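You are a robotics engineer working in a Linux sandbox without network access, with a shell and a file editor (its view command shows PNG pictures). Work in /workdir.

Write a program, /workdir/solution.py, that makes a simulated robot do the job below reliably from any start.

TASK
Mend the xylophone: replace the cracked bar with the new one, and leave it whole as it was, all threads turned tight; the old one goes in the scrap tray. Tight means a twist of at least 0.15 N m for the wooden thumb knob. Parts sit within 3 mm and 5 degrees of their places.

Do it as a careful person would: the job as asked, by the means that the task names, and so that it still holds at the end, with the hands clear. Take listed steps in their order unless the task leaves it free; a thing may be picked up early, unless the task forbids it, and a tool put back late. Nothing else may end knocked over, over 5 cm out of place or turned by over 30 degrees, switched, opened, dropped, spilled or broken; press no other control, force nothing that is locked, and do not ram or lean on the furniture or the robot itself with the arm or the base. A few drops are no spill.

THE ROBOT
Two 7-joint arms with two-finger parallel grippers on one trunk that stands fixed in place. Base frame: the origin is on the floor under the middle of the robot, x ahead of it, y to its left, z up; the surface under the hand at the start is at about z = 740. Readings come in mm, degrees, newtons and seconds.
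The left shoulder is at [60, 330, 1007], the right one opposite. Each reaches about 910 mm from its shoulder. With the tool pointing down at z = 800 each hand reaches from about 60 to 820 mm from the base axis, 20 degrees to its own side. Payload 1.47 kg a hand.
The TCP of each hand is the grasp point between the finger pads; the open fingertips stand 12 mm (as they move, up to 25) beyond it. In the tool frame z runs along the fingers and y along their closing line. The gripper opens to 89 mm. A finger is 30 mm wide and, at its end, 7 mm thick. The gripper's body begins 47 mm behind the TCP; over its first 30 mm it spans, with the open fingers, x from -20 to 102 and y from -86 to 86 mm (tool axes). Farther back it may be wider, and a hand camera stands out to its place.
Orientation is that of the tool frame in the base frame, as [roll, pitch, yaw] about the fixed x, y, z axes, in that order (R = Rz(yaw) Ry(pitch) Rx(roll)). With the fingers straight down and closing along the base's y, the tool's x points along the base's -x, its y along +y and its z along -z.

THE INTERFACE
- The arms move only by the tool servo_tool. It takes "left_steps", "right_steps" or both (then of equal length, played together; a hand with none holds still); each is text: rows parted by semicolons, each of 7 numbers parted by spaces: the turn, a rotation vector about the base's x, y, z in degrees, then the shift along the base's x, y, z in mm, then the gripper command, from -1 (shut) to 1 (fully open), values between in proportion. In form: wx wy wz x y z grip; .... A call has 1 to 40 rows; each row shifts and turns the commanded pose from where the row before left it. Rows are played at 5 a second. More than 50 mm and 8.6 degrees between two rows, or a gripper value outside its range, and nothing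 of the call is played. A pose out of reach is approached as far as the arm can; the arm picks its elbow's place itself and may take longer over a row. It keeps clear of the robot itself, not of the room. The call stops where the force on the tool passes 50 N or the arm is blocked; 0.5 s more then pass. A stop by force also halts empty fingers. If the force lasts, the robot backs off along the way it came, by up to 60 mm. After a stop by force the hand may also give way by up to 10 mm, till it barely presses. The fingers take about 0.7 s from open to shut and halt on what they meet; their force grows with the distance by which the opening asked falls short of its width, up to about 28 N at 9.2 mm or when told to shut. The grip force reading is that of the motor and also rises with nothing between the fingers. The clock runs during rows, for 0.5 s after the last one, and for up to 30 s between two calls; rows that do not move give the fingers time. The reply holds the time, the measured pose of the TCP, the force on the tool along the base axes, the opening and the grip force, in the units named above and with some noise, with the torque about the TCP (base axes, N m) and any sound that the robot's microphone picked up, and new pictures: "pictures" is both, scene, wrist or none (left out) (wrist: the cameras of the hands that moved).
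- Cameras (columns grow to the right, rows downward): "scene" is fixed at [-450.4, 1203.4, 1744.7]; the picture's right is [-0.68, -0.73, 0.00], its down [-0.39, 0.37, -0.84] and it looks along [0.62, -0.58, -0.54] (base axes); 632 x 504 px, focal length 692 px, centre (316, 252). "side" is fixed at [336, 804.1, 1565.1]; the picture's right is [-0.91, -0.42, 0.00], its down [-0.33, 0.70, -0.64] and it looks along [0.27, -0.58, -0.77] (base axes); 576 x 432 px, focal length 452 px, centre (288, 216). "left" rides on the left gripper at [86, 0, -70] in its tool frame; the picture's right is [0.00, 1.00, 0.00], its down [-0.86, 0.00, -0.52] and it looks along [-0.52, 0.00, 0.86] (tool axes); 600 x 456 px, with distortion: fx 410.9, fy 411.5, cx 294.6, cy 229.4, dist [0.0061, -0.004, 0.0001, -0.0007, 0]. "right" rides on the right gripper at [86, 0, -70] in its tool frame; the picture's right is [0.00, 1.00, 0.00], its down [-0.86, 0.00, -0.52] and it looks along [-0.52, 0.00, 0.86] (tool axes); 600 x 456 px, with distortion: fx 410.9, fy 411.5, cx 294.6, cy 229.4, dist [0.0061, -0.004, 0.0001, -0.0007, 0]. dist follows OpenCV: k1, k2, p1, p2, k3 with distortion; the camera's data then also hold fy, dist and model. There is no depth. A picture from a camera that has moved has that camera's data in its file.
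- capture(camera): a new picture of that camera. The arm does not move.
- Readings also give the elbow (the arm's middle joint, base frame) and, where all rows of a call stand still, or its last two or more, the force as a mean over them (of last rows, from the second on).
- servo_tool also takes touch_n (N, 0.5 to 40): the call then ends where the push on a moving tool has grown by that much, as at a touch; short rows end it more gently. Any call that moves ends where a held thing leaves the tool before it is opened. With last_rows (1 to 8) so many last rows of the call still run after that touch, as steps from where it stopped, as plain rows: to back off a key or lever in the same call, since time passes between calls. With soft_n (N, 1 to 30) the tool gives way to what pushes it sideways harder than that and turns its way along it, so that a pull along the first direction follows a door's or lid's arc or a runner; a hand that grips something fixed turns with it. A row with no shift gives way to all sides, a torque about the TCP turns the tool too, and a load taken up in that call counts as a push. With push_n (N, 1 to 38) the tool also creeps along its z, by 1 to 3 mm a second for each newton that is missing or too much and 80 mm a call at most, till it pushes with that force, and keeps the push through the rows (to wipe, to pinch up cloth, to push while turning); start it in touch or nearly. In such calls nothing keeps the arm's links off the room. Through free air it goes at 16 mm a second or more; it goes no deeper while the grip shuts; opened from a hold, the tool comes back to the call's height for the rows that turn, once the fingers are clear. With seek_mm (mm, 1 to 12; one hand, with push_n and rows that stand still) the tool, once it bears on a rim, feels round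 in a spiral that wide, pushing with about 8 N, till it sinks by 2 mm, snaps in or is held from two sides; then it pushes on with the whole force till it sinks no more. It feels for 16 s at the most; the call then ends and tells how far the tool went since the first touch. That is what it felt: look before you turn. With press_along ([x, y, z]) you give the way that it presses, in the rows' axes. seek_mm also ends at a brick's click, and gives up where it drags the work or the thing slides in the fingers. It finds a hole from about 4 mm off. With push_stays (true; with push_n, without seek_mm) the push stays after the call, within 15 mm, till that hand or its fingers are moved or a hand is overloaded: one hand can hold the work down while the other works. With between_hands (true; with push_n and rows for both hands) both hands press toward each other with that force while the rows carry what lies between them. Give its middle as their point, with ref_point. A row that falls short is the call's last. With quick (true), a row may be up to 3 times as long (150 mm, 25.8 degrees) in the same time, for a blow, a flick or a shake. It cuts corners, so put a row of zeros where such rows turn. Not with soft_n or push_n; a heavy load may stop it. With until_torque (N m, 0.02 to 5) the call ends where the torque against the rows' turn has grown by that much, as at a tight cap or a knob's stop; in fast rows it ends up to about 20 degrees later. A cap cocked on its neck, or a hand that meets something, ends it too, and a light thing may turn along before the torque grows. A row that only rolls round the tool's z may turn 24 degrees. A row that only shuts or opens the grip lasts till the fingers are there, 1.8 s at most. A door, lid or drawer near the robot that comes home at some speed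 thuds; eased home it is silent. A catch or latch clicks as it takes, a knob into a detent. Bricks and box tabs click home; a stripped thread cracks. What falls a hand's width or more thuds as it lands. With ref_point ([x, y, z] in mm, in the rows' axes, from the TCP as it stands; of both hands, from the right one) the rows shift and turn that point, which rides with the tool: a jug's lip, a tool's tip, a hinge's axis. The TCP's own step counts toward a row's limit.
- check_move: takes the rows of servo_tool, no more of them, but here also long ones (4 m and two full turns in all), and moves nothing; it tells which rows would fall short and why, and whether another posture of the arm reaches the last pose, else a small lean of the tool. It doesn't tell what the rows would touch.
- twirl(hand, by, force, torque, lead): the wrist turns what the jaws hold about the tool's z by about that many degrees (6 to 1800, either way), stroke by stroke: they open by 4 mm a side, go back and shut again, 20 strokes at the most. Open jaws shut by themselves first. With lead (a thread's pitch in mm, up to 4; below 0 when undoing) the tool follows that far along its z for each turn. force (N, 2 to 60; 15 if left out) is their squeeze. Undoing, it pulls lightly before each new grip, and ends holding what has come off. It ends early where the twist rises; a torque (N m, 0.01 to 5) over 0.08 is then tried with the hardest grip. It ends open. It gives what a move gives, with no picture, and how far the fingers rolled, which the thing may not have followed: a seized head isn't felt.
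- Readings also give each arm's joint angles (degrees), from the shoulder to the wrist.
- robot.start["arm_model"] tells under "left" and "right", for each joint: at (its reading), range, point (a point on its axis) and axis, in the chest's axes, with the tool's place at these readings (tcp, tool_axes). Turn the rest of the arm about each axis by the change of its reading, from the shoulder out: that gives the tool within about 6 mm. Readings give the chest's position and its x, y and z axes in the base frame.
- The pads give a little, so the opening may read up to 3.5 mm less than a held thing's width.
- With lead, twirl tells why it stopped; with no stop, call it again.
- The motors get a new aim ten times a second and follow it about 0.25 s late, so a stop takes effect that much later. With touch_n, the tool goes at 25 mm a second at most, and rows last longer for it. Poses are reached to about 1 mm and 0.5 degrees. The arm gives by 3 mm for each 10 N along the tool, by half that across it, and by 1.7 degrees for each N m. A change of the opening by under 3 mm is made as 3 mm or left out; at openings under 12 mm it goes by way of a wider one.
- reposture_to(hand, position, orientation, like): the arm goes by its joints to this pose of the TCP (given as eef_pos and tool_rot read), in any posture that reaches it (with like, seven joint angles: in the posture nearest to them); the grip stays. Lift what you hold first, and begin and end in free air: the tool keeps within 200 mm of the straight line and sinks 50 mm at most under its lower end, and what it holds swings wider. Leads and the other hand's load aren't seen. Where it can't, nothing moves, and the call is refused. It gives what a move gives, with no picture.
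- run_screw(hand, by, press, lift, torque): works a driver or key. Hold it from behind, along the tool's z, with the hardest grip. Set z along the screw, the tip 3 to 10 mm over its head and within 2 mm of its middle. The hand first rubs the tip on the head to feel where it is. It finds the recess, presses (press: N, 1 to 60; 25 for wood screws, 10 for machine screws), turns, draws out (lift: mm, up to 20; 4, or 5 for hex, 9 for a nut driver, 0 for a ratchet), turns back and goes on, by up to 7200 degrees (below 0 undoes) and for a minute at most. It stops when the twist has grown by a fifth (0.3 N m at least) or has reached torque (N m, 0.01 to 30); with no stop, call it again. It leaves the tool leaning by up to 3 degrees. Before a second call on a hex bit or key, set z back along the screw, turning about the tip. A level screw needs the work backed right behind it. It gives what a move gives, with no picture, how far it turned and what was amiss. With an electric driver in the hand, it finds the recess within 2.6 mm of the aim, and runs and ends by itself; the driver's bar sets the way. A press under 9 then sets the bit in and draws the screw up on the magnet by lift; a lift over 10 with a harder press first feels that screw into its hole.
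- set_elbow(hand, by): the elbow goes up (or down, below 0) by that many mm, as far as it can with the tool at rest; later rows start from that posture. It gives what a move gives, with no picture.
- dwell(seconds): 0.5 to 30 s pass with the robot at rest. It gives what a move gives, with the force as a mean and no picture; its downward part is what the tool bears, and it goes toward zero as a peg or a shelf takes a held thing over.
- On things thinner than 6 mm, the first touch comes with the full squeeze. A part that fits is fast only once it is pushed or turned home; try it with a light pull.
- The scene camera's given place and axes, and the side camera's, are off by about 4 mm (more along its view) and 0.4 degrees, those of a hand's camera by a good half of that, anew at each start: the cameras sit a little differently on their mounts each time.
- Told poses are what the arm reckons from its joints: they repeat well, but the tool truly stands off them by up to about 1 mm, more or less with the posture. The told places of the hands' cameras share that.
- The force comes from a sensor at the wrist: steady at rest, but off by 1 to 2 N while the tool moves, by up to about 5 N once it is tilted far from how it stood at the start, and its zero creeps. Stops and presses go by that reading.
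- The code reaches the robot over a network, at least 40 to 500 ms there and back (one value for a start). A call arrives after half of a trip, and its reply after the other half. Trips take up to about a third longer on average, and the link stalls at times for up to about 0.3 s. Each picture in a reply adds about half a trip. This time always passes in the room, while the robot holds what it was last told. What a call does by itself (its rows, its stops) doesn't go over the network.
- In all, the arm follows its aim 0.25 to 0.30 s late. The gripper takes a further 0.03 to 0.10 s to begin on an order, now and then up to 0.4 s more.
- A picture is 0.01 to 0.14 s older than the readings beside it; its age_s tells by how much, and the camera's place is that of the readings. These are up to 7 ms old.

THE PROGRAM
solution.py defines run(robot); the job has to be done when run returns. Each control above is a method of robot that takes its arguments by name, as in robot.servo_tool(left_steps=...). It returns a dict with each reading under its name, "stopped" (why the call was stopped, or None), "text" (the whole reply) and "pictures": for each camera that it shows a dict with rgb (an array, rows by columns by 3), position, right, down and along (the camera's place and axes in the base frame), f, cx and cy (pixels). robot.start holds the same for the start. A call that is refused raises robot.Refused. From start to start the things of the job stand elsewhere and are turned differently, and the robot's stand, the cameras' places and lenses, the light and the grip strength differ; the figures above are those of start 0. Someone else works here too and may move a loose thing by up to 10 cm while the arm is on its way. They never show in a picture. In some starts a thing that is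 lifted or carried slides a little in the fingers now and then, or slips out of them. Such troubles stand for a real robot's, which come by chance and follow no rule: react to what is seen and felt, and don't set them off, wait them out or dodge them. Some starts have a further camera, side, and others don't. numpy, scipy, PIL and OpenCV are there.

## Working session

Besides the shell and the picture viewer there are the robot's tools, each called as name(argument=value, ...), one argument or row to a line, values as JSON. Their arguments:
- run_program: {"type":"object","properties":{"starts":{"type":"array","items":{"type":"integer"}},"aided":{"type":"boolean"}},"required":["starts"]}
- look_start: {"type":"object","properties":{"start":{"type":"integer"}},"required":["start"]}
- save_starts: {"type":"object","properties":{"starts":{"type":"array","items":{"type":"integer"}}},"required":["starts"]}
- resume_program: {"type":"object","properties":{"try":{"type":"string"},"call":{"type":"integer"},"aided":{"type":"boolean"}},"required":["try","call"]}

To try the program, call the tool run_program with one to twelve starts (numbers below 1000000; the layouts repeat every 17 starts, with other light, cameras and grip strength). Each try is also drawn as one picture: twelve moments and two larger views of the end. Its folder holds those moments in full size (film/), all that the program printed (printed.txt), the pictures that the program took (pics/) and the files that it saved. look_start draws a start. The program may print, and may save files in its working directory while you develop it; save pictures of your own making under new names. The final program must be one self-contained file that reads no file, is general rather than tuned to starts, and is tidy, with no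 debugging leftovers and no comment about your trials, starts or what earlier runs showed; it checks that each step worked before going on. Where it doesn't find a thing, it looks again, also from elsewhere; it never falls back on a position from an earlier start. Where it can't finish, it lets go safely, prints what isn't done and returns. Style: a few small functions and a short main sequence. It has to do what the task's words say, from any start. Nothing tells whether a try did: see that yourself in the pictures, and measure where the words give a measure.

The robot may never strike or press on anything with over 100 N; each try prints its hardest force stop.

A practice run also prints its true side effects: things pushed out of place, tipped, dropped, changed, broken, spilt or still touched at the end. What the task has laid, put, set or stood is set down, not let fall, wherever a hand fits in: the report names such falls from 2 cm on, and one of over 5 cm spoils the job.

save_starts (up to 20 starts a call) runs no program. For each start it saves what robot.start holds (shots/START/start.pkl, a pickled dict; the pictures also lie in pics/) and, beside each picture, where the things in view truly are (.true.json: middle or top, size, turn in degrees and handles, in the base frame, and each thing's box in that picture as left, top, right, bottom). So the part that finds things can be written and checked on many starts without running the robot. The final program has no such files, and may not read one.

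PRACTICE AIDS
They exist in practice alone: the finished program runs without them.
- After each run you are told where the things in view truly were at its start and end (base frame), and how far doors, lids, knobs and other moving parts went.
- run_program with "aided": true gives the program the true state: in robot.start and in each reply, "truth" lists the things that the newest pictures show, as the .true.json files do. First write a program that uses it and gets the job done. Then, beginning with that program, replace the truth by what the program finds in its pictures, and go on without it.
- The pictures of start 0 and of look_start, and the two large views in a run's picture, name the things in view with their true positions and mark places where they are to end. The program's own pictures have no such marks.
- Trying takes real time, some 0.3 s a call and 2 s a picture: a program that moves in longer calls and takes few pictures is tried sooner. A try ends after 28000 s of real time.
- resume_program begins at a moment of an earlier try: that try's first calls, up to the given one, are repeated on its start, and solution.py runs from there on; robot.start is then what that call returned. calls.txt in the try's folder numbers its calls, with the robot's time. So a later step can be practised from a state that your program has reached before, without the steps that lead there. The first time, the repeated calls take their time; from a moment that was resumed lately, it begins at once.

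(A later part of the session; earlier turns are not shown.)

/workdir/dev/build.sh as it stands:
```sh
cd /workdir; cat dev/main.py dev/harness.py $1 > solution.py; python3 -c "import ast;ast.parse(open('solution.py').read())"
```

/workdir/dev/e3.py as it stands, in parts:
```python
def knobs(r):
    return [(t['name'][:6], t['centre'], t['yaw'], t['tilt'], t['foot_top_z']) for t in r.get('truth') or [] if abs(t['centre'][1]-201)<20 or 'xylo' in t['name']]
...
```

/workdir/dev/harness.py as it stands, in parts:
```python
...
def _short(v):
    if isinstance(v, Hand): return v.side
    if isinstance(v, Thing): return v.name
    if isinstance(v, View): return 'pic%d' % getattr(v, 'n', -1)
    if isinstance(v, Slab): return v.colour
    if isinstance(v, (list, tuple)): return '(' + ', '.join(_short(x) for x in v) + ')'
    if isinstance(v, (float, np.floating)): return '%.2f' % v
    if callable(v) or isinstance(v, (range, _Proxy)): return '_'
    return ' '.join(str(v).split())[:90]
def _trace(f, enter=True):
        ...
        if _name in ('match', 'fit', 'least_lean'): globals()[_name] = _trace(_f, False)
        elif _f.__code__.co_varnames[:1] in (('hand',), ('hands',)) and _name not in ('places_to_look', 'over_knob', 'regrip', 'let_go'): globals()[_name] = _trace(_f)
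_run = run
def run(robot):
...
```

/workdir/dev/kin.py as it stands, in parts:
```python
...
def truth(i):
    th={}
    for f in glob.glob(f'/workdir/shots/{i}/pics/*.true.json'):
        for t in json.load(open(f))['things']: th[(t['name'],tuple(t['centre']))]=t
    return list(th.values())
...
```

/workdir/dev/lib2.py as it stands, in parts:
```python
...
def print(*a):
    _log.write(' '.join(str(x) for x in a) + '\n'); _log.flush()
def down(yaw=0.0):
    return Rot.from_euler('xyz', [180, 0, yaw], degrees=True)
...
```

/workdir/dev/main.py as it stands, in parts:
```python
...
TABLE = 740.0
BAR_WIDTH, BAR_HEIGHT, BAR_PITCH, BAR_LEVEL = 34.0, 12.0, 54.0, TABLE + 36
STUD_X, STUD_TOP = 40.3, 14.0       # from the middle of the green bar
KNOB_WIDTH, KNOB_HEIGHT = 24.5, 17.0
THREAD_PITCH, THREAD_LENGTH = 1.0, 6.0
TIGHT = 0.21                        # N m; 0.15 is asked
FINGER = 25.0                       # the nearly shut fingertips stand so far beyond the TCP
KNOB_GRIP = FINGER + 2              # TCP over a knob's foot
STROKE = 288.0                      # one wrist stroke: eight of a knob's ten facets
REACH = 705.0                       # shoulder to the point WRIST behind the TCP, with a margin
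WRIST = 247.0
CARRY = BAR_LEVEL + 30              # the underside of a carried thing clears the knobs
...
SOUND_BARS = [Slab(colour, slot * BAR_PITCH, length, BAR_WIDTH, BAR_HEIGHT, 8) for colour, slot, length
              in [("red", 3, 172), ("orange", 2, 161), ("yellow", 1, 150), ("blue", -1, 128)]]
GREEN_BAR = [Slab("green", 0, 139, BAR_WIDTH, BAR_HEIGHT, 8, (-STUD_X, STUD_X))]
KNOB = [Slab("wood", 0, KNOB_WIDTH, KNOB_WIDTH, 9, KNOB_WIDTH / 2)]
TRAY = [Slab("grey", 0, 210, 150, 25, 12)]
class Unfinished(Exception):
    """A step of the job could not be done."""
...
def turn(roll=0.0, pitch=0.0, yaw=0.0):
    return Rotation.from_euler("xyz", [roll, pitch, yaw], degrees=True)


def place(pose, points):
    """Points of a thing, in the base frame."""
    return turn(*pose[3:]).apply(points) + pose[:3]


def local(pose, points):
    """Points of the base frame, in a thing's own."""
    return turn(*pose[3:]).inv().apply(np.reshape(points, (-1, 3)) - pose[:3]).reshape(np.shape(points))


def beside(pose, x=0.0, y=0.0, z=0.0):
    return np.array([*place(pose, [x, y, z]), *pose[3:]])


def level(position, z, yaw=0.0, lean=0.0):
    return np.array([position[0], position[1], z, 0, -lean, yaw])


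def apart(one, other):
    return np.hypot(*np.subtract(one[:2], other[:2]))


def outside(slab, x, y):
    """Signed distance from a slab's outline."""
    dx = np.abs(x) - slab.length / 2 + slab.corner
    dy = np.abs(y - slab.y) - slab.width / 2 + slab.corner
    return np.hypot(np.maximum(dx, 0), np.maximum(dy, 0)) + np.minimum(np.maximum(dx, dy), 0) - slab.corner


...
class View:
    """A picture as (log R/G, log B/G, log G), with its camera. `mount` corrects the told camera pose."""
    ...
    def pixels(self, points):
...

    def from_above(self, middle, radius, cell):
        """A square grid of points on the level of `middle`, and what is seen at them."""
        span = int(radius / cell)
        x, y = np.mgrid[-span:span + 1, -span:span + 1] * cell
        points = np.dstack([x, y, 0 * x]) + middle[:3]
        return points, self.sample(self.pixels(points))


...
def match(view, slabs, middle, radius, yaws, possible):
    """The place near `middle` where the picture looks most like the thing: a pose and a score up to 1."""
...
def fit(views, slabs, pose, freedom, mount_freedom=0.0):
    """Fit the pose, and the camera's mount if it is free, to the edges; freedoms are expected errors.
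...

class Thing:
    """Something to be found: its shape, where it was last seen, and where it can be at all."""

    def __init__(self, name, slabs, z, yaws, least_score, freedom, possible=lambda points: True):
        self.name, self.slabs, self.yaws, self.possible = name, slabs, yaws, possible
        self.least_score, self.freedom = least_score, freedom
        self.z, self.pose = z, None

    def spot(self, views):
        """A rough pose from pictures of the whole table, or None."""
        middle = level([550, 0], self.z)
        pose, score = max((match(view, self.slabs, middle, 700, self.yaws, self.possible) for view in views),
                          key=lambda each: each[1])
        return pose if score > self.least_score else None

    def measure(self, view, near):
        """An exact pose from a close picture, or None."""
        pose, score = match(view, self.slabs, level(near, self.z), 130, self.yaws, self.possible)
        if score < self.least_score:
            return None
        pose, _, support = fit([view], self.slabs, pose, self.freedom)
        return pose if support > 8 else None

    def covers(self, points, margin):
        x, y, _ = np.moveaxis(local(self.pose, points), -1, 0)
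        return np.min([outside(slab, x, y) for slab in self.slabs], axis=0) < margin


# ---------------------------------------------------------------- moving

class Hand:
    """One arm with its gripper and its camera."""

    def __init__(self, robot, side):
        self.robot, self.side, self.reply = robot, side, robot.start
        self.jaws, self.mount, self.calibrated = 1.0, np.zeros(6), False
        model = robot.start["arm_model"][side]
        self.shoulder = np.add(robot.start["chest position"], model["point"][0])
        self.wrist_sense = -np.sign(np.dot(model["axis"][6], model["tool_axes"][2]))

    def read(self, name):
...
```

View /workdir/dev/a.jpg

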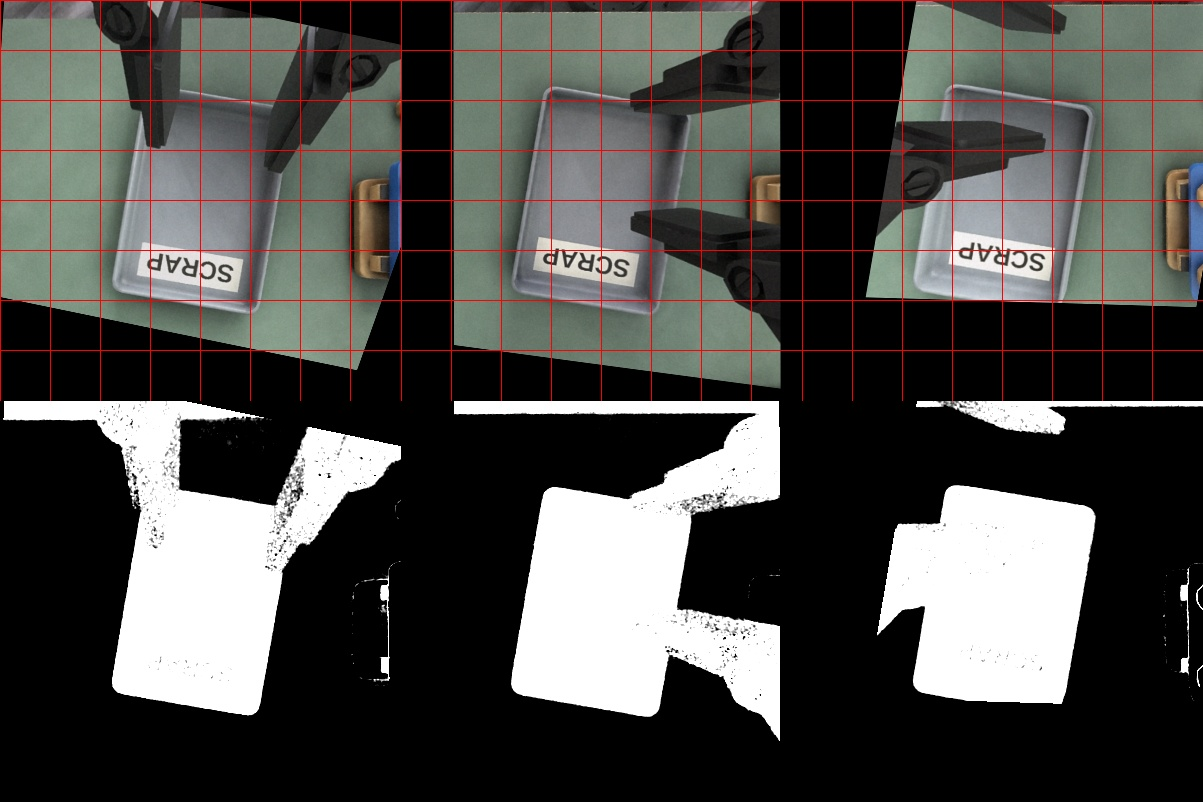

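```bash
cd /workdir; python3 - <<'E'
s=open('dev/main.py').read()
head=s[:s.index('class Thing:')]
head=head.replace('''    def from_above(self''','''    def hide(self, points):
        """Blank out what lies behind a body with these corners."""
        hull = cv2.convexHull(self.pixels(points).astype(np.int32))
        self.image[cv2.fillConvexPoly(np.zeros(self.image.shape[:2], np.uint8), hull, 1) > 0] = np.nan

    def from_above(self''')
head=head.replace('''TIGHT = 0.21                        # N m; 0.15 is asked''','''TIGHT, TIGHT_AIM = 0.17, 0.22       # N m; the least that is accepted, and what is aimed at''')
head=head.replace('''def apart(one, other):''','''def raised(pose, height):
    return pose + [0, 0, height, 0, 0, 0]


def apart(one, other):''')
tail='''class Thing:
    """Something to be found: its shape, where it was last seen, and where it cannot be."""

    def __init__(self, name, slabs, z, yaws, least_score, freedom):
        self.name, self.slabs, self.z, self.yaws = name, slabs, z, yaws
        self.least_score, self.freedom = least_score, freedom
        self.pose, self.far_limit, self.not_near = None, np.inf, []

    def covers(self, points, margin):
        x, y, _ = np.moveaxis(local(self.pose, points), -1, 0)
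        return np.min([outside(slab, x, y) for slab in self.slabs], axis=0) < margin

    def possible(self, points):
        taken = [other.covers(points, margin) for other, margin in self.not_near if other.pose is not None]
        return ~np.any([points[..., 0] > self.far_limit, *taken], axis=0)

    def spot(self, views):
        """A rough pose from pictures of the whole table, or None."""
        pose, score = max((match(view, self.slabs, level([550, 0], self.z), 700, self.yaws, self.possible)
                           for view in views), key=lambda each: each[1])
        return pose if score > self.least_score else None

    def measure(self, view, near):
        """An exact pose from a close picture, or None."""
        pose, score = match(view, self.slabs, level(near, self.z), 130, self.yaws, self.possible)
        if score < self.least_score:
            return None
        pose, _, support = fit([view], self.slabs, pose, self.freedom)
        return pose if support > 8 else None


# ---------------------------------------------------------------- moving

class Hand:
    """One arm with its gripper and its camera."""

    def __init__(self, robot, side):
        self.robot, self.side, self.reply = robot, side, robot.start
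        self.jaws, self.mount = 1.0, np.zeros(6)
        model = robot.start["arm_model"][side]
        self.shoulder = np.add(robot.start["chest position"], model["point"][0])
        self.wrist_sense = -np.sign(np.dot(model["axis"][6], model["tool_axes"][2]))

    def read(self, name):
        return np.array(self.reply[f"{self.side}_{name}"], float)

    @property
    def pose(self):
        angles = (turn(*self.read("tool_rot")) * turn(roll=180)).as_euler("xyz", degrees=True)
        return np.concatenate([self.read("eef_pos"), angles])

    @property
    def wound(self):
        """How far the wrist is turned from the middle of its range, counted like yaw."""
        return self.wrist_sense * self.read("joint angles")[6]

    def wound_to(self, pose, angle):
        """The pose, with the yaw at which the wrist is wound so far."""
        return np.array([*pose[:5], self.pose[5] - self.wound + angle])

    def swing_to(self, yaw):
        """The turn to that yaw that keeps the wrist in its range."""
        return (yaw - self.pose[5] + self.wound + 180) % 360 - 180 - self.wound

    def shortfall(self, pose):
        return np.linalg.norm(place(pose, [0, 0, WRIST]) - self.shoulder) - REACH

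    def within_reach(self, pose):
        inward = np.array([*(self.shoulder - pose[:3])[:2], 0, 0, 0, 0]) / apart(self.shoulder, pose)
        nearer = (pose + step * inward for step in range(0, 900, 3))
        return next((each for each in nearer if self.shortfall(each) < 0), pose)

    def carrying(self, held, goal):
        """The hand's pose that brings a thing, held at one pose, to another."""
        rotation = turn(*goal[3:]) * turn(*held[3:]).inv() * turn(*self.pose[3:])
        return np.array([*place(goal, local(held, self.pose[:3])), *rotation.as_euler("xyz", degrees=True)])

    def holds(self, width):
        return self.jaws == -1 and abs(self.read("opening") - width) < 3.5

    def look(self, picture=None):
        """The hand camera's view, without the fingers."""
        view = View(picture or self.robot.capture(camera=self.side)["pictures"][self.side], self.mount)
        half = self.read("opening") / 2
        tip = FINGER + 3 - 12 * (half / 44.5) ** 2
        section = [(half - 2, -tip), (half + 10, -tip), (half + 24, 30), (half - 2, 30)]
        for side in (1, -1):
            view.hide(place(self.pose, [(x, side * y, z) for x in (-17, 17) for y, z in section]))
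        return view

    def row(self, turning=(0, 0, 0), shift=(0, 0, 0)):
        return [*turning, *shift, self.jaws]

    def jaw_rows(self, opening):
        self.jaws = opening / 44.5 - 1
        return [self.row()]

    def rise_rows(self, height, pace=25.0):
        count = int(abs(height) / pace) + 1
        return [self.row(shift=(0, 0, height / count))] * count

    def spin_rows(self, angle, pace=23.5, lead=0.0):
        count = int(abs(angle) / pace) + 1
        return [self.row((0, 0, angle / count), (0, 0, lead * angle / 360 / count))] * count

    def play(self, rows, still=1, **limits):
        """Run the rows and then some at rest; False if a touch, a twist or a force ended them early."""
        rows = rows + [self.row()] * still
        for first in range(0, len(rows), 40):
            steps = "; ".join(" ".join(f"{value:.3f}" for value in row) for row in rows[first:first + 40])
            self.reply = self.robot.servo_tool(**{f"{self.side}_steps": steps}, **limits)
            if self.reply["stopped"]:
                return False
        return True

    def open(self, opening):
        self.play(self.jaw_rows(opening), still=0)

    def shut(self):
        self.open(0)

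    def go(self, goal, pace=40.0):
        """Move in a straight line."""
        start = self.pose
        way = np.array([*(goal - start)[:5], self.swing_to(goal[5])])
        count = int(max(np.linalg.norm(way[:3]) / pace, np.linalg.norm(way[3:]) / 7.5)) + 1
        turns = [turn(*(start + way * step / count)[3:]) for step in range(count + 1)]
        self.play([self.row((after * before.inv()).as_rotvec(degrees=True), way[:3] / count)
                   for before, after in zip(turns, turns[1:])])

    def settle(self, goal):
        """Go there, and mend what the arm stands off by."""
        for _ in range(3):
            self.go(goal)
            if apart(self.pose, goal) < 0.7:
                return

    def feel(self, z):
        """Sink or rise to that height, or till something resists; returns the way that is left."""
        self.play(self.rise_rows(z - self.pose[2], pace=2.5), still=0, touch_n=3)
        return abs(self.pose[2] - z)

    def clear(self, z=TABLE + 120):
        if self.pose[2] < z - 3:
            self.play(self.rise_rows(z - self.pose[2]))

    def let_go(self, opening=40.0):
        self.open(opening)
        self.clear()

    def hover(self, target, height, lean=0.0):
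        """Point the fingers at the target from that far off, and look."""
        self.clear()
        self.go(self.within_reach(beside(level(target, target[2], target[5], lean), z=height)))
        return self.look()

    def rest(self):
        self.clear()
        self.go(level(self.shoulder + [290, np.sign(self.shoulder[1]) * 90, 0], TABLE + 260, self.pose[5]))

    def twist(self):
        """The torque about the vertical, as the mean of some readings at rest."""
        readings = []
        for _ in range(3):
            self.reply = self.robot.dwell(seconds=0.5)
            readings.append(self.read("torque")[2])
        return np.mean(readings)


# ---------------------------------------------------------------- finding

def places_to_look(hand, thing):
    """Where the thing was; then where the fixed cameras see it; then where the hand sees it from high up."""
    yield thing.pose
    for camera in sorted(set(hand.robot.start["pictures"]) - {"left", "right"}):
        yield thing.spot([View(hand.robot.capture(camera=camera)["pictures"][camera])])
    hand.open(89)
    for y in np.sign(hand.shoulder[1]) * np.arange(-250, 700, 220):
        hand.clear(TABLE + 320)
        yield thing.spot([hand.hover(level([600, y], TABLE), 340, lean=20)])


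def find(hand, thing, height=100.0, lean=0.0):
    """Measure the thing's pose from right above it."""
    for near in places_to_look(hand, thing):
        for _ in range(3):
            if near is None:
                break
            last, near = near, thing.measure(hand.hover(near, height, lean), near)
            if near is not None and apart(near, last) < 20:
                thing.pose = near
                return near
    raise Unfinished(f"the {thing.name} was not found")


def calibrate(hand, xylophone):
    """Learn how the hand's camera sits on its mount, from three sides of the xylophone."""
    for _ in range(3):
        middle = find(hand, xylophone, 120)
        views = [hand.hover(middle + [0, 0, 0, 0, 0, yaw], 110) for yaw in (70, -70, 0)]
        pose, mount, support = fit(views, SOUND_BARS, middle, [8, 8, 0.5, 0.1, 0.1, 4], [3, 3, 4, 0.4, 0.4, 0.4])
        if support > 15:
            xylophone.pose, hand.mount = pose, mount
            return
    raise Unfinished(f"the {hand.side} camera's pictures do not agree")


def free_spot(hand, wish):
    """The point of the bare table nearest to `wish` that has room for a knob and the fingers."""
    hand.open(89)
    points, seen = hand.hover(level(wish, TABLE), 200, lean=20).from_above(level(wish, TABLE), 200, 2.0)
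    table = np.nanmedian(seen[70:130, 70:130, :2], axis=(0, 1))
    bare = cv2.medianBlur((np.linalg.norm(seen[..., :2] - table, axis=-1) < 0.1).astype(np.uint8), 5)
    room = 2.0 * cv2.distanceTransform(bare, cv2.DIST_L2, 5)
    cost = np.linalg.norm(points[..., :2] - wish[:2], axis=-1) + 10 * np.maximum(45 - room, 0)
    return points.reshape(-1, 3)[cost.argmin()]


# ---------------------------------------------------------------- bars

def bar_grip(bar, lean=0.0, deeper=0.0):
    """The hand's pose on a bar's middle, with the fingers' lowest corner just over its underside."""
    tips = place(bar, [0, 0, 1.5 - BAR_HEIGHT / 2 + 15 * np.sin(np.radians(lean)) - deeper])
    return beside(np.array([*tips, bar[3], bar[4] - lean, bar[5]]), z=FINGER)


def least_lean(hand, bars):
    """The least lean with which the hand reaches a bar at all these poses."""
    return next((lean for lean in range(0, 30, 2)
                 if all(hand.shortfall(bar_grip(bar, lean)) < 0 for bar in bars)), 30)


def grip_bar(hand, bar, lean=0.0, deeper=0.0):
    grip = bar_grip(bar, lean, deeper)
    hand.open(40)
    hand.settle(raised(grip, 22 + deeper))
    if hand.feel(grip[2]) > deeper + 3:
        return False
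    hand.shut()
    return hand.holds(BAR_WIDTH)


def lift_bar(hand, bar):
    """Raise the gripped bar to the carrying height; False if it sticks or slips away."""
    return hand.feel(hand.pose[2] + CARRY + BAR_HEIGHT / 2 - bar[2]) < 5 and hand.holds(BAR_WIDTH)


def lay_bar(hand, goal):
    """Carry the held bar on a level, and set it down with the hand at `goal`."""
    hand.go(raised(goal, hand.pose[2] - goal[2]), pace=25)
    if hand.holds(BAR_WIDTH):
        hand.feel(goal[2] - 8)


def seat_bar(hand, xylophone, offset):
    """Line the held bar's holes up with the studs by eye, and lower it; `offset` is its place in the hand."""
    holes = np.array([[-STUD_X, 0, 0], [STUD_X, 0, 0]])
    held = beside(hand.pose, *offset)
    for _ in range(5):
        hand.go(hand.carrying(held, raised(xylophone.pose, CARRY + BAR_HEIGHT / 2 - BAR_LEVEL)), pace=25)
        if not hand.holds(BAR_WIDTH):
            return False
        view = hand.look()
        held, _, support = fit([view], GREEN_BAR, beside(hand.pose, *offset), [4, 1, 4, 0.3, 3, 1])
        slot = xylophone.measure(view, xylophone.pose)
        if slot is None or support < 8:
            return False
        offset, xylophone.pose = local(hand.pose, held[:3]), slot
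        miss = np.abs(place(held, holes) - place(slot, holes))[:, :2].max()
        if miss < 0.7:
            break
    return miss < 2 and hand.feel(hand.pose[2] + slot[2] - held[2] - 3) < 6


# ---------------------------------------------------------------- knobs

def knob_grip(xylophone, x):
    """The hand's pose on the seated knob at x."""
    foot = place(xylophone.pose, [x, 0, BAR_HEIGHT / 2])
    return level(foot, foot[2] + KNOB_GRIP)


def regrip(hand, pose):
    """Open the fingers round the knob, and wind the wrist to that pose."""
    hand.play(hand.jaw_rows(35) + hand.spin_rows(hand.swing_to(pose[5])))
    hand.go(pose)


def bears_pull(hand, rows, idle):
    """Run the rows, then pull lightly; True if a thread holds against it."""
    hand.play(rows + hand.rise_rows(2.5), still=3)
    return hand.read("ft_force")[2] - idle < -1.5


def unscrew(hand, grip):
    """Turn a knob off its stud; True when it ends loose in the fingers."""
    grip = hand.wound_to(grip, -STROKE / 2)
    hand.open(35)
    hand.settle(raised(grip, 28))
    if hand.feel(grip[2]) > 3:
        return False
    for stroke in range(1, 14):
        idle = hand.read("ft_force")[2]
        threaded = bears_pull(hand, hand.jaw_rows(0) + hand.spin_rows(STROKE, lead=THREAD_PITCH), idle)
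        if not threaded or not hand.holds(KNOB_WIDTH):
            return hand.holds(KNOB_WIDTH)
        regrip(hand, raised(grip, min(stroke * THREAD_PITCH * STROKE / 360, THREAD_LENGTH)))
    return False


def stand_knob(hand, spot):
    """Carry the held knob to a spot on the table and set it down."""
    hand.clear(CARRY + KNOB_GRIP)
    hand.go(level(spot, hand.pose[2], hand.pose[5]), pace=25)
    hand.go(level(spot, TABLE + KNOB_GRIP + 14, hand.pose[5]), pace=20)
    if hand.holds(KNOB_WIDTH):
        hand.feel(TABLE + KNOB_GRIP - 2)
    hand.let_go()


def pick_knob(hand, pose):
    """Take a knob off the table, pinching it crosswise first so that it sits on the wrist's axis."""
    grip = hand.wound_to(level(pose, TABLE + KNOB_GRIP), STROKE / 2 - 90)
    hand.open(40)
    hand.settle(raised(grip, 22))
    if hand.feel(grip[2]) > 3:
        return False
    hand.shut()
    hand.play(hand.jaw_rows(35) + hand.spin_rows(90))
    hand.shut()
    return hand.holds(KNOB_WIDTH)


def over_stud(hand, xylophone, x):
    """Carry the held knob over the stud at x, looking again till the xylophone is where it was thought."""
    hand.clear(CARRY + KNOB_GRIP)
    for _ in range(3):
        last = xylophone.pose
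        hand.go(hand.wound_to(level(knob_grip(xylophone, x), CARRY + KNOB_GRIP), STROKE / 2), pace=25)
        slot = xylophone.measure(hand.look(), last)
        if slot is None or not hand.holds(KNOB_WIDTH):
            return False
        xylophone.pose = slot
        if apart(slot, last) < 8:
            return True
    return False


def start_thread(hand, xylophone, x):
    """Press the held knob on the stud at x and give it a first stroke; True once it has caught."""
    for nudge in ((0, 0), (0, 0), (2, 0), (-2, 0), (0, 2), (0, -2)):
        if not over_stud(hand, xylophone, x):
            return False
        start = hand.wound_to(beside(knob_grip(xylophone, x), *nudge, THREAD_LENGTH), STROKE / 2)
        hand.settle(raised(start, 11))
        idle = hand.read("ft_force")[2]
        if hand.feel(start[2] - 4) > 1.5:
            stroke = hand.rise_rows(-2) + hand.spin_rows(-STROKE, lead=THREAD_PITCH) + hand.rise_rows(2)
            if bears_pull(hand, stroke, idle):
                return True
    return False


def tighten(hand, idle):
    """Turn the seated knob on in small steps till it bears the full twist, or the pads slip."""
    if hand.wound < -60:
        regrip(hand, hand.pose + [0, 0, 0, 0, 0, 108])
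        hand.shut()
    best = 0
    for _ in range(28):
        hand.play(hand.spin_rows(-3), still=2)
        if hand.read("torque")[2] - idle > max(best, TIGHT):
            best = max(best, hand.twist() - idle)
        if best > TIGHT_AIM:
            break
    return best > TIGHT


def screw_down(hand, grip):
    """Run the started knob down its stud to the seated pose `grip`, and tighten it."""
    grip = hand.wound_to(level(hand.pose, grip[2]), STROKE / 2)
    for stroke in range(1, 14):
        left = max(THREAD_LENGTH - stroke * THREAD_PITCH * STROKE / 360, 0)
        regrip(hand, raised(grip, left))
        idle = hand.read("torque")[2]
        hand.shut()
        turning = hand.spin_rows(-STROKE, 23.5 if left > 1.5 else 6, THREAD_PITCH)
        if not hand.play(turning, until_torque=0.08) and tighten(hand, idle):
            return left < 2.5
    return False


# ---------------------------------------------------------------- the job

class Job:
    """The left hand does the work; the right one scraps the cracked bar where it reaches better."""

    def __init__(self, robot):
        self.robot, self.left, self.right = robot, Hand(robot, "left"), Hand(robot, "right")
        any_way = range(-90, 90, 6)
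        self.xylophone = Thing("xylophone", SOUND_BARS, BAR_LEVEL, range(-40, 41, 4), 0.15, [8, 8, 0.1, 0.05, 0.05, 4])
        self.new = Thing("new bar", GREEN_BAR, TABLE + 25, any_way, 0.4, [8, 8, 15, 0.3, 3, 4])
        self.old = Thing("cracked bar", GREEN_BAR, TABLE + 25, any_way, 0.4, [8, 8, 15, 0.3, 3, 4])
        self.tray = Thing("scrap tray", TRAY, TABLE + 12, any_way, 0.45, [10, 10, 1, 0.1, 0.1, 5])
        self.knobs = {x: Thing("knob", KNOB, TABLE + 8, [0], 0.6, [4, 4, 0.1, 0.1, 0.1, 0.1]) for x in (-STUD_X, STUD_X)}
        self.new.not_near, self.old.not_near = [(self.old, 15)], [(self.new, 15)]
        self.tray.not_near = [(self.new, 70)]
        for x, knob in self.knobs.items():
            knob.not_near = [(self.xylophone, 12), (self.knobs[-x], 5)]
        self.slid = np.zeros(6)

    def survey(self):
        """Find the things, and keep every search clear of the card behind the xylophone."""
        views = [hand.look(self.robot.start["pictures"][hand.side]) for hand in (self.left, self.right)]
        views.append(View(self.robot.start["pictures"]["scene"]))
        self.xylophone.pose = self.xylophone.spot(views)
        self.right.rest()
        calibrate(self.left, self.xylophone)
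        self.old.pose = self.xylophone.pose
        for thing in (self.new, self.old, self.tray, *self.knobs.values()):
            thing.far_limit = self.xylophone.pose[0] + 125
        self.new.pose = self.new.spot(views)
        find(self.left, self.new)
        self.tray.pose = self.tray.spot(views)

    def slide(self, shift):
        """Slide the xylophone over the table by its yellow bar."""
        yellow = beside(self.xylophone.pose, y=BAR_PITCH)
        if grip_bar(self.left, yellow, least_lean(self.left, [yellow, yellow + shift])):
            self.left.go(self.left.pose + shift, pace=4)
            self.xylophone.pose = self.xylophone.pose + shift
            self.slid += shift
        self.left.let_go()

    def draw_near(self):
        """Measure the xylophone, and slide it nearer if its far stud is out of reach."""
        for _ in range(4):
            far = beside(find(self.left, self.xylophone), x=STUD_X, z=50)
            if self.left.shortfall(far) < 3:
                return
            self.slide(self.left.within_reach(far) - far)
        raise Unfinished("the xylophone is out of reach")

    def slide_back(self):
        for _ in range(3):
            if self.slid.any():
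                find(self.left, self.xylophone)
                self.slide(-self.slid)

    def take_off_knob(self, x):
        """Unscrew the knob at x and stand it on the table before the xylophone."""
        hand, knob = self.left, self.knobs[x]
        for _ in range(3):
            self.draw_near()
            spot = free_spot(hand, place(self.xylophone.pose, [-130, 0.8 * x, 0]))
            self.draw_near()
            if unscrew(hand, knob_grip(self.xylophone, x)):
                stand_knob(hand, spot)
                knob.pose = level(spot, knob.z)
                find(hand, knob)
                return
            hand.let_go(35)
        raise Unfinished("a knob of the cracked bar does not come off")

    def scrap_place(self, hand):
        """Where this hand lays the cracked bar: in the tray's middle, or as far toward itself as there is room."""
        middle = level(self.tray.pose, TABLE + 10, self.tray.pose[5])
        if hand.shortfall(bar_grip(middle)) < 0:
            return middle
        return beside(middle, *np.sign(local(middle, hand.shoulder)) * [18, 25, 0])

    def scrap_old_bar(self):
        hand, old = self.left, self.old
        old.pose = find(hand, self.xylophone)
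        hand.open(89)
        find(hand, self.tray, 220, lean=20)
        hand = min(self.left, self.right, key=lambda each: least_lean(each, [old.pose, self.scrap_place(each)]))
        if hand is self.right:
            self.left.rest()
            calibrate(hand, self.xylophone)
        for _ in range(6):
            lean = least_lean(hand, [old.pose, self.scrap_place(hand)])
            pose = find(hand, old, lean=lean)
            if pose[2] < TABLE + 20 and self.tray.covers(place(pose, [[-65, 0, 0], [65, 0, 0]]), 0).all():
                return self.right.rest()
            if grip_bar(hand, pose, lean):
                goal = hand.carrying(pose, self.scrap_place(hand))
                if lift_bar(hand, pose):
                    lay_bar(hand, goal)
                    old.pose = self.scrap_place(hand)
            hand.let_go()
        raise Unfinished("the cracked bar does not get into the tray")

    def fit_new_bar(self):
        hand, new = self.left, self.new
        for _ in range(6):
            self.draw_near()
            pose = find(hand, new)
            if np.linalg.norm((pose - self.xylophone.pose)[:3]) < 3.5:
                return
            if grip_bar(hand, pose, deeper=5):
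                grip = hand.pose
                if lift_bar(hand, pose) and seat_bar(hand, self.xylophone, local(grip, pose[:3])):
                    new.pose = self.xylophone.pose
                elif hand.holds(BAR_WIDTH):
                    hand.clear(CARRY + 30)
                    lay_bar(hand, grip)
            hand.let_go()
        raise Unfinished("the new bar does not go onto its studs")

    def put_on_knob(self, x):
        """Screw the knob of the stud at x on again, tight."""
        hand, knob = self.left, self.knobs[x]
        for _ in range(5):
            self.draw_near()
            if pick_knob(hand, find(hand, knob)) and start_thread(hand, self.xylophone, x):
                knob.pose = None
                tight = screw_down(hand, knob_grip(self.xylophone, x))
                hand.let_go(35)
                if tight:
                    return
                self.take_off_knob(x)
            elif hand.holds(KNOB_WIDTH):
                stand_knob(hand, knob.pose)
            else:
                hand.let_go()
        raise Unfinished("a knob does not go onto its stud")

    def withdraw(self):
        """Set down whatever is still held, and take the hands clear."""
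        for hand in (self.left, self.right):
            if hand.jaws == -1:
                hand.feel(TABLE + FINGER)
                hand.open(hand.read("opening") + 6)
            hand.clear(TABLE + 200)


def run(robot):
    job = Job(robot)
    steps = [("finding the parts", job.survey),
             ("taking the near knob off", lambda: job.take_off_knob(-STUD_X)),
             ("taking the far knob off", lambda: job.take_off_knob(STUD_X)),
             ("scrapping the cracked bar", job.scrap_old_bar),
             ("fitting the new bar", job.fit_new_bar),
             ("screwing the far knob tight", lambda: job.put_on_knob(STUD_X)),
             ("screwing the near knob tight", lambda: job.put_on_knob(-STUD_X)),
             ("putting the xylophone back in its place", job.slide_back)]
    try:
        while steps:
            steps[0][1]()
            steps.pop(0)
        print("The xylophone is mended.")
    except (Unfinished, robot.Refused) as trouble:
        print(f"Stopped: {trouble}. Not done: {', '.join(name for name, _ in steps)}.")
    job.withdraw()
'''
open('dev/main.py','w').write(head+tail)
h=open('dev/harness.py').read()
h=h.replace("'over_knob', 'regrip', 'let_go')","'regrip', 'bears_pull')")
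h=h.replace("_run = run","for _name, _f in list(vars(Job).items()):\n    if callable(_f) and _name[0] != '_' and _name != 'scrap_place': setattr(Job, _name, _trace(_f))\n_run = run")
h=h.replace("isinstance(v, (range, _Proxy))","isinstance(v, (range, _Proxy, Job))")
open('dev/harness.py','w').write(h)
E
sh dev/build.sh; cat > dev/t8.py <<'E'
import sys,pickle,time; sys.path.insert(0,'dev')
from main import *
from kin import truth
np.set_printoptions(precision=0,suppress=True,linewidth=150)
class R: pass
ims=[]
for i in range(17):
    r=R(); r.start=pickle.load(open(f'shots/{i}/start.pkl','rb')); T=truth(i); j=Job(r); t0=time.time()
    x=[t for t in T if 'xylo' in t['name']][0]; nb=[t for t in T if 'new' in t['name']][0]
    g=np.array(x['centre'])+turn(yaw=x['yaw']+90).apply([0,-54,0])
    views=[h.look(r.start['pictures'][h.side]) for h in (j.left,j.right)]+[View(r.start['pictures']['scene'])]
    j.old.pose=j.xylophone.pose=j.xylophone.spot(views)
    for t in (j.new,j.tray): t.far_limit=j.xylophone.pose[0]+125
    j.new.pose=j.new.spot(views); j.tray.pose=j.tray.spot(views)
    f=lambda p,c:(None if p is None else (p[:2]-c[:2],p[5]))
    print(i,f(j.xylophone.pose,g),f(j.new.pose,np.array(nb['centre'])),f(j.tray.pose,np.array(x['centre'])),[least_lean(h,[j.old.pose,j.scrap_place(h)]) for h in (j.left,j.right)],round(time.time()-t0,1))
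    if i<3:
        im=r.start['pictures']['right']['rgb'][:,:,::-1].copy(); im[np.isnan(views[1].image[...,0]),2]=200; ims.append(im)
for f in ('007_start0/newover1','007_start0/parked','007_start0/heldknob'):
    d=pickle.load(open(f'runs/{f}.pkl','rb')); h=j.left; h.reply={'left_eef_pos':d['pos'],'left_tool_rot':Rotation.from_matrix(d['rot']).as_euler('xyz',degrees=True),'left_opening':d['opening']}
    v=h.look(d['pic']); im=d['pic']['rgb'][:,:,::-1].copy(); im[np.isnan(v.image[...,0]),2]=200; ims.append(im)
cv2.imwrite('dev/a.jpg',cv2.resize(np.vstack([np.hstack(ims[:3]),np.hstack(ims[3:])]),None,fx=.75,fy=.75))
E
python3 dev/t8.py 2>&1 | sed 's/array//g; s/np.float64//g'
```

```text
0 (([-9., -1.]), (0.0)) (([-11.,  -2.]), (-6.0)) (([ -24., -305.]), (0.0)) [0, 24] 1.4
1 (([11., -6.]), (0.0)) (([ 7., -5.]), (-6.0)) (([  76., -692.]), (-78.0)) [30, 6] 1.4
2 (([-0., 11.]), (0.0)) (([-5., -3.]), (-12.0)) (([  -5., -293.]), (-12.0)) [24, 0] 1.4
3 (([1., 0.]), (-8.0)) (([-4., -5.]), (0.0)) (([ -21., -294.]), (6.0)) [6, 0] 1.4
4 (([-2.,  5.]), (0.0)) (([-10.,  -3.]), (-6.0)) (([ -12., -306.]), (18.0)) [0, 0] 1.4
5 (([0., 5.]), (0.0)) (([  6., -14.]), (-6.0)) (([  -7., -298.]), (-6.0)) [10, 0] 1.4
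6 (([11., -3.]), (0.0)) (([ 3., -3.]), (6.0)) (([ -33., -308.]), (-12.0)) [8, 14] 1.4
7 (([ 0., 11.]), (0.0)) (([-6., -3.]), (18.0)) (([  52., -674.]), (-78.0)) [30, 0] 1.4
8 (([ 0., -1.]), (0.0)) (([-6., -4.]), (-18.0)) (([ -24., -297.]), (-12.0)) [0, 26] 1.4
9 (([-9.,  5.]), (0.0)) (([-8., -6.]), (30.0)) (([  10., -306.]), (0.0)) [16, 0] 1.4
10 (([-8.,  3.]), (0.0)) None (([  -8., -297.]), (-6.0)) [24, 2] 1.4
11 (([-3.,  3.]), (0.0)) (([-7., -6.]), (6.0)) (([  -2., -313.]), (0.0)) [2, 0] 1.4
12 (([-9.,  5.]), (0.0)) (([-13.,   4.]), (6.0)) (([ -21., -309.]), (0.0)) [0, 0] 1.4
13 (([-6., -3.]), (0.0)) (([-11.,   1.]), (-12.0)) (([ -26., -319.]), (0.0)) [12, 24] 1.4
14 (([-3.,  3.]), (0.0)) (([-5., -4.]), (18.0)) (([ -27., -305.]), (6.0)) [0, 0] 1.4
15 (([0., 2.]), (0.0)) (([-5.,  4.]), (-18.0)) (([  52., -682.]), (-78.0)) [30, 0] 1.4
16 (([ 0., -4.]), (0.0)) (([-8., -4.]), (6.0)) (([ -15., -298.]), (-18.0)) [8, 0] 1.4
```

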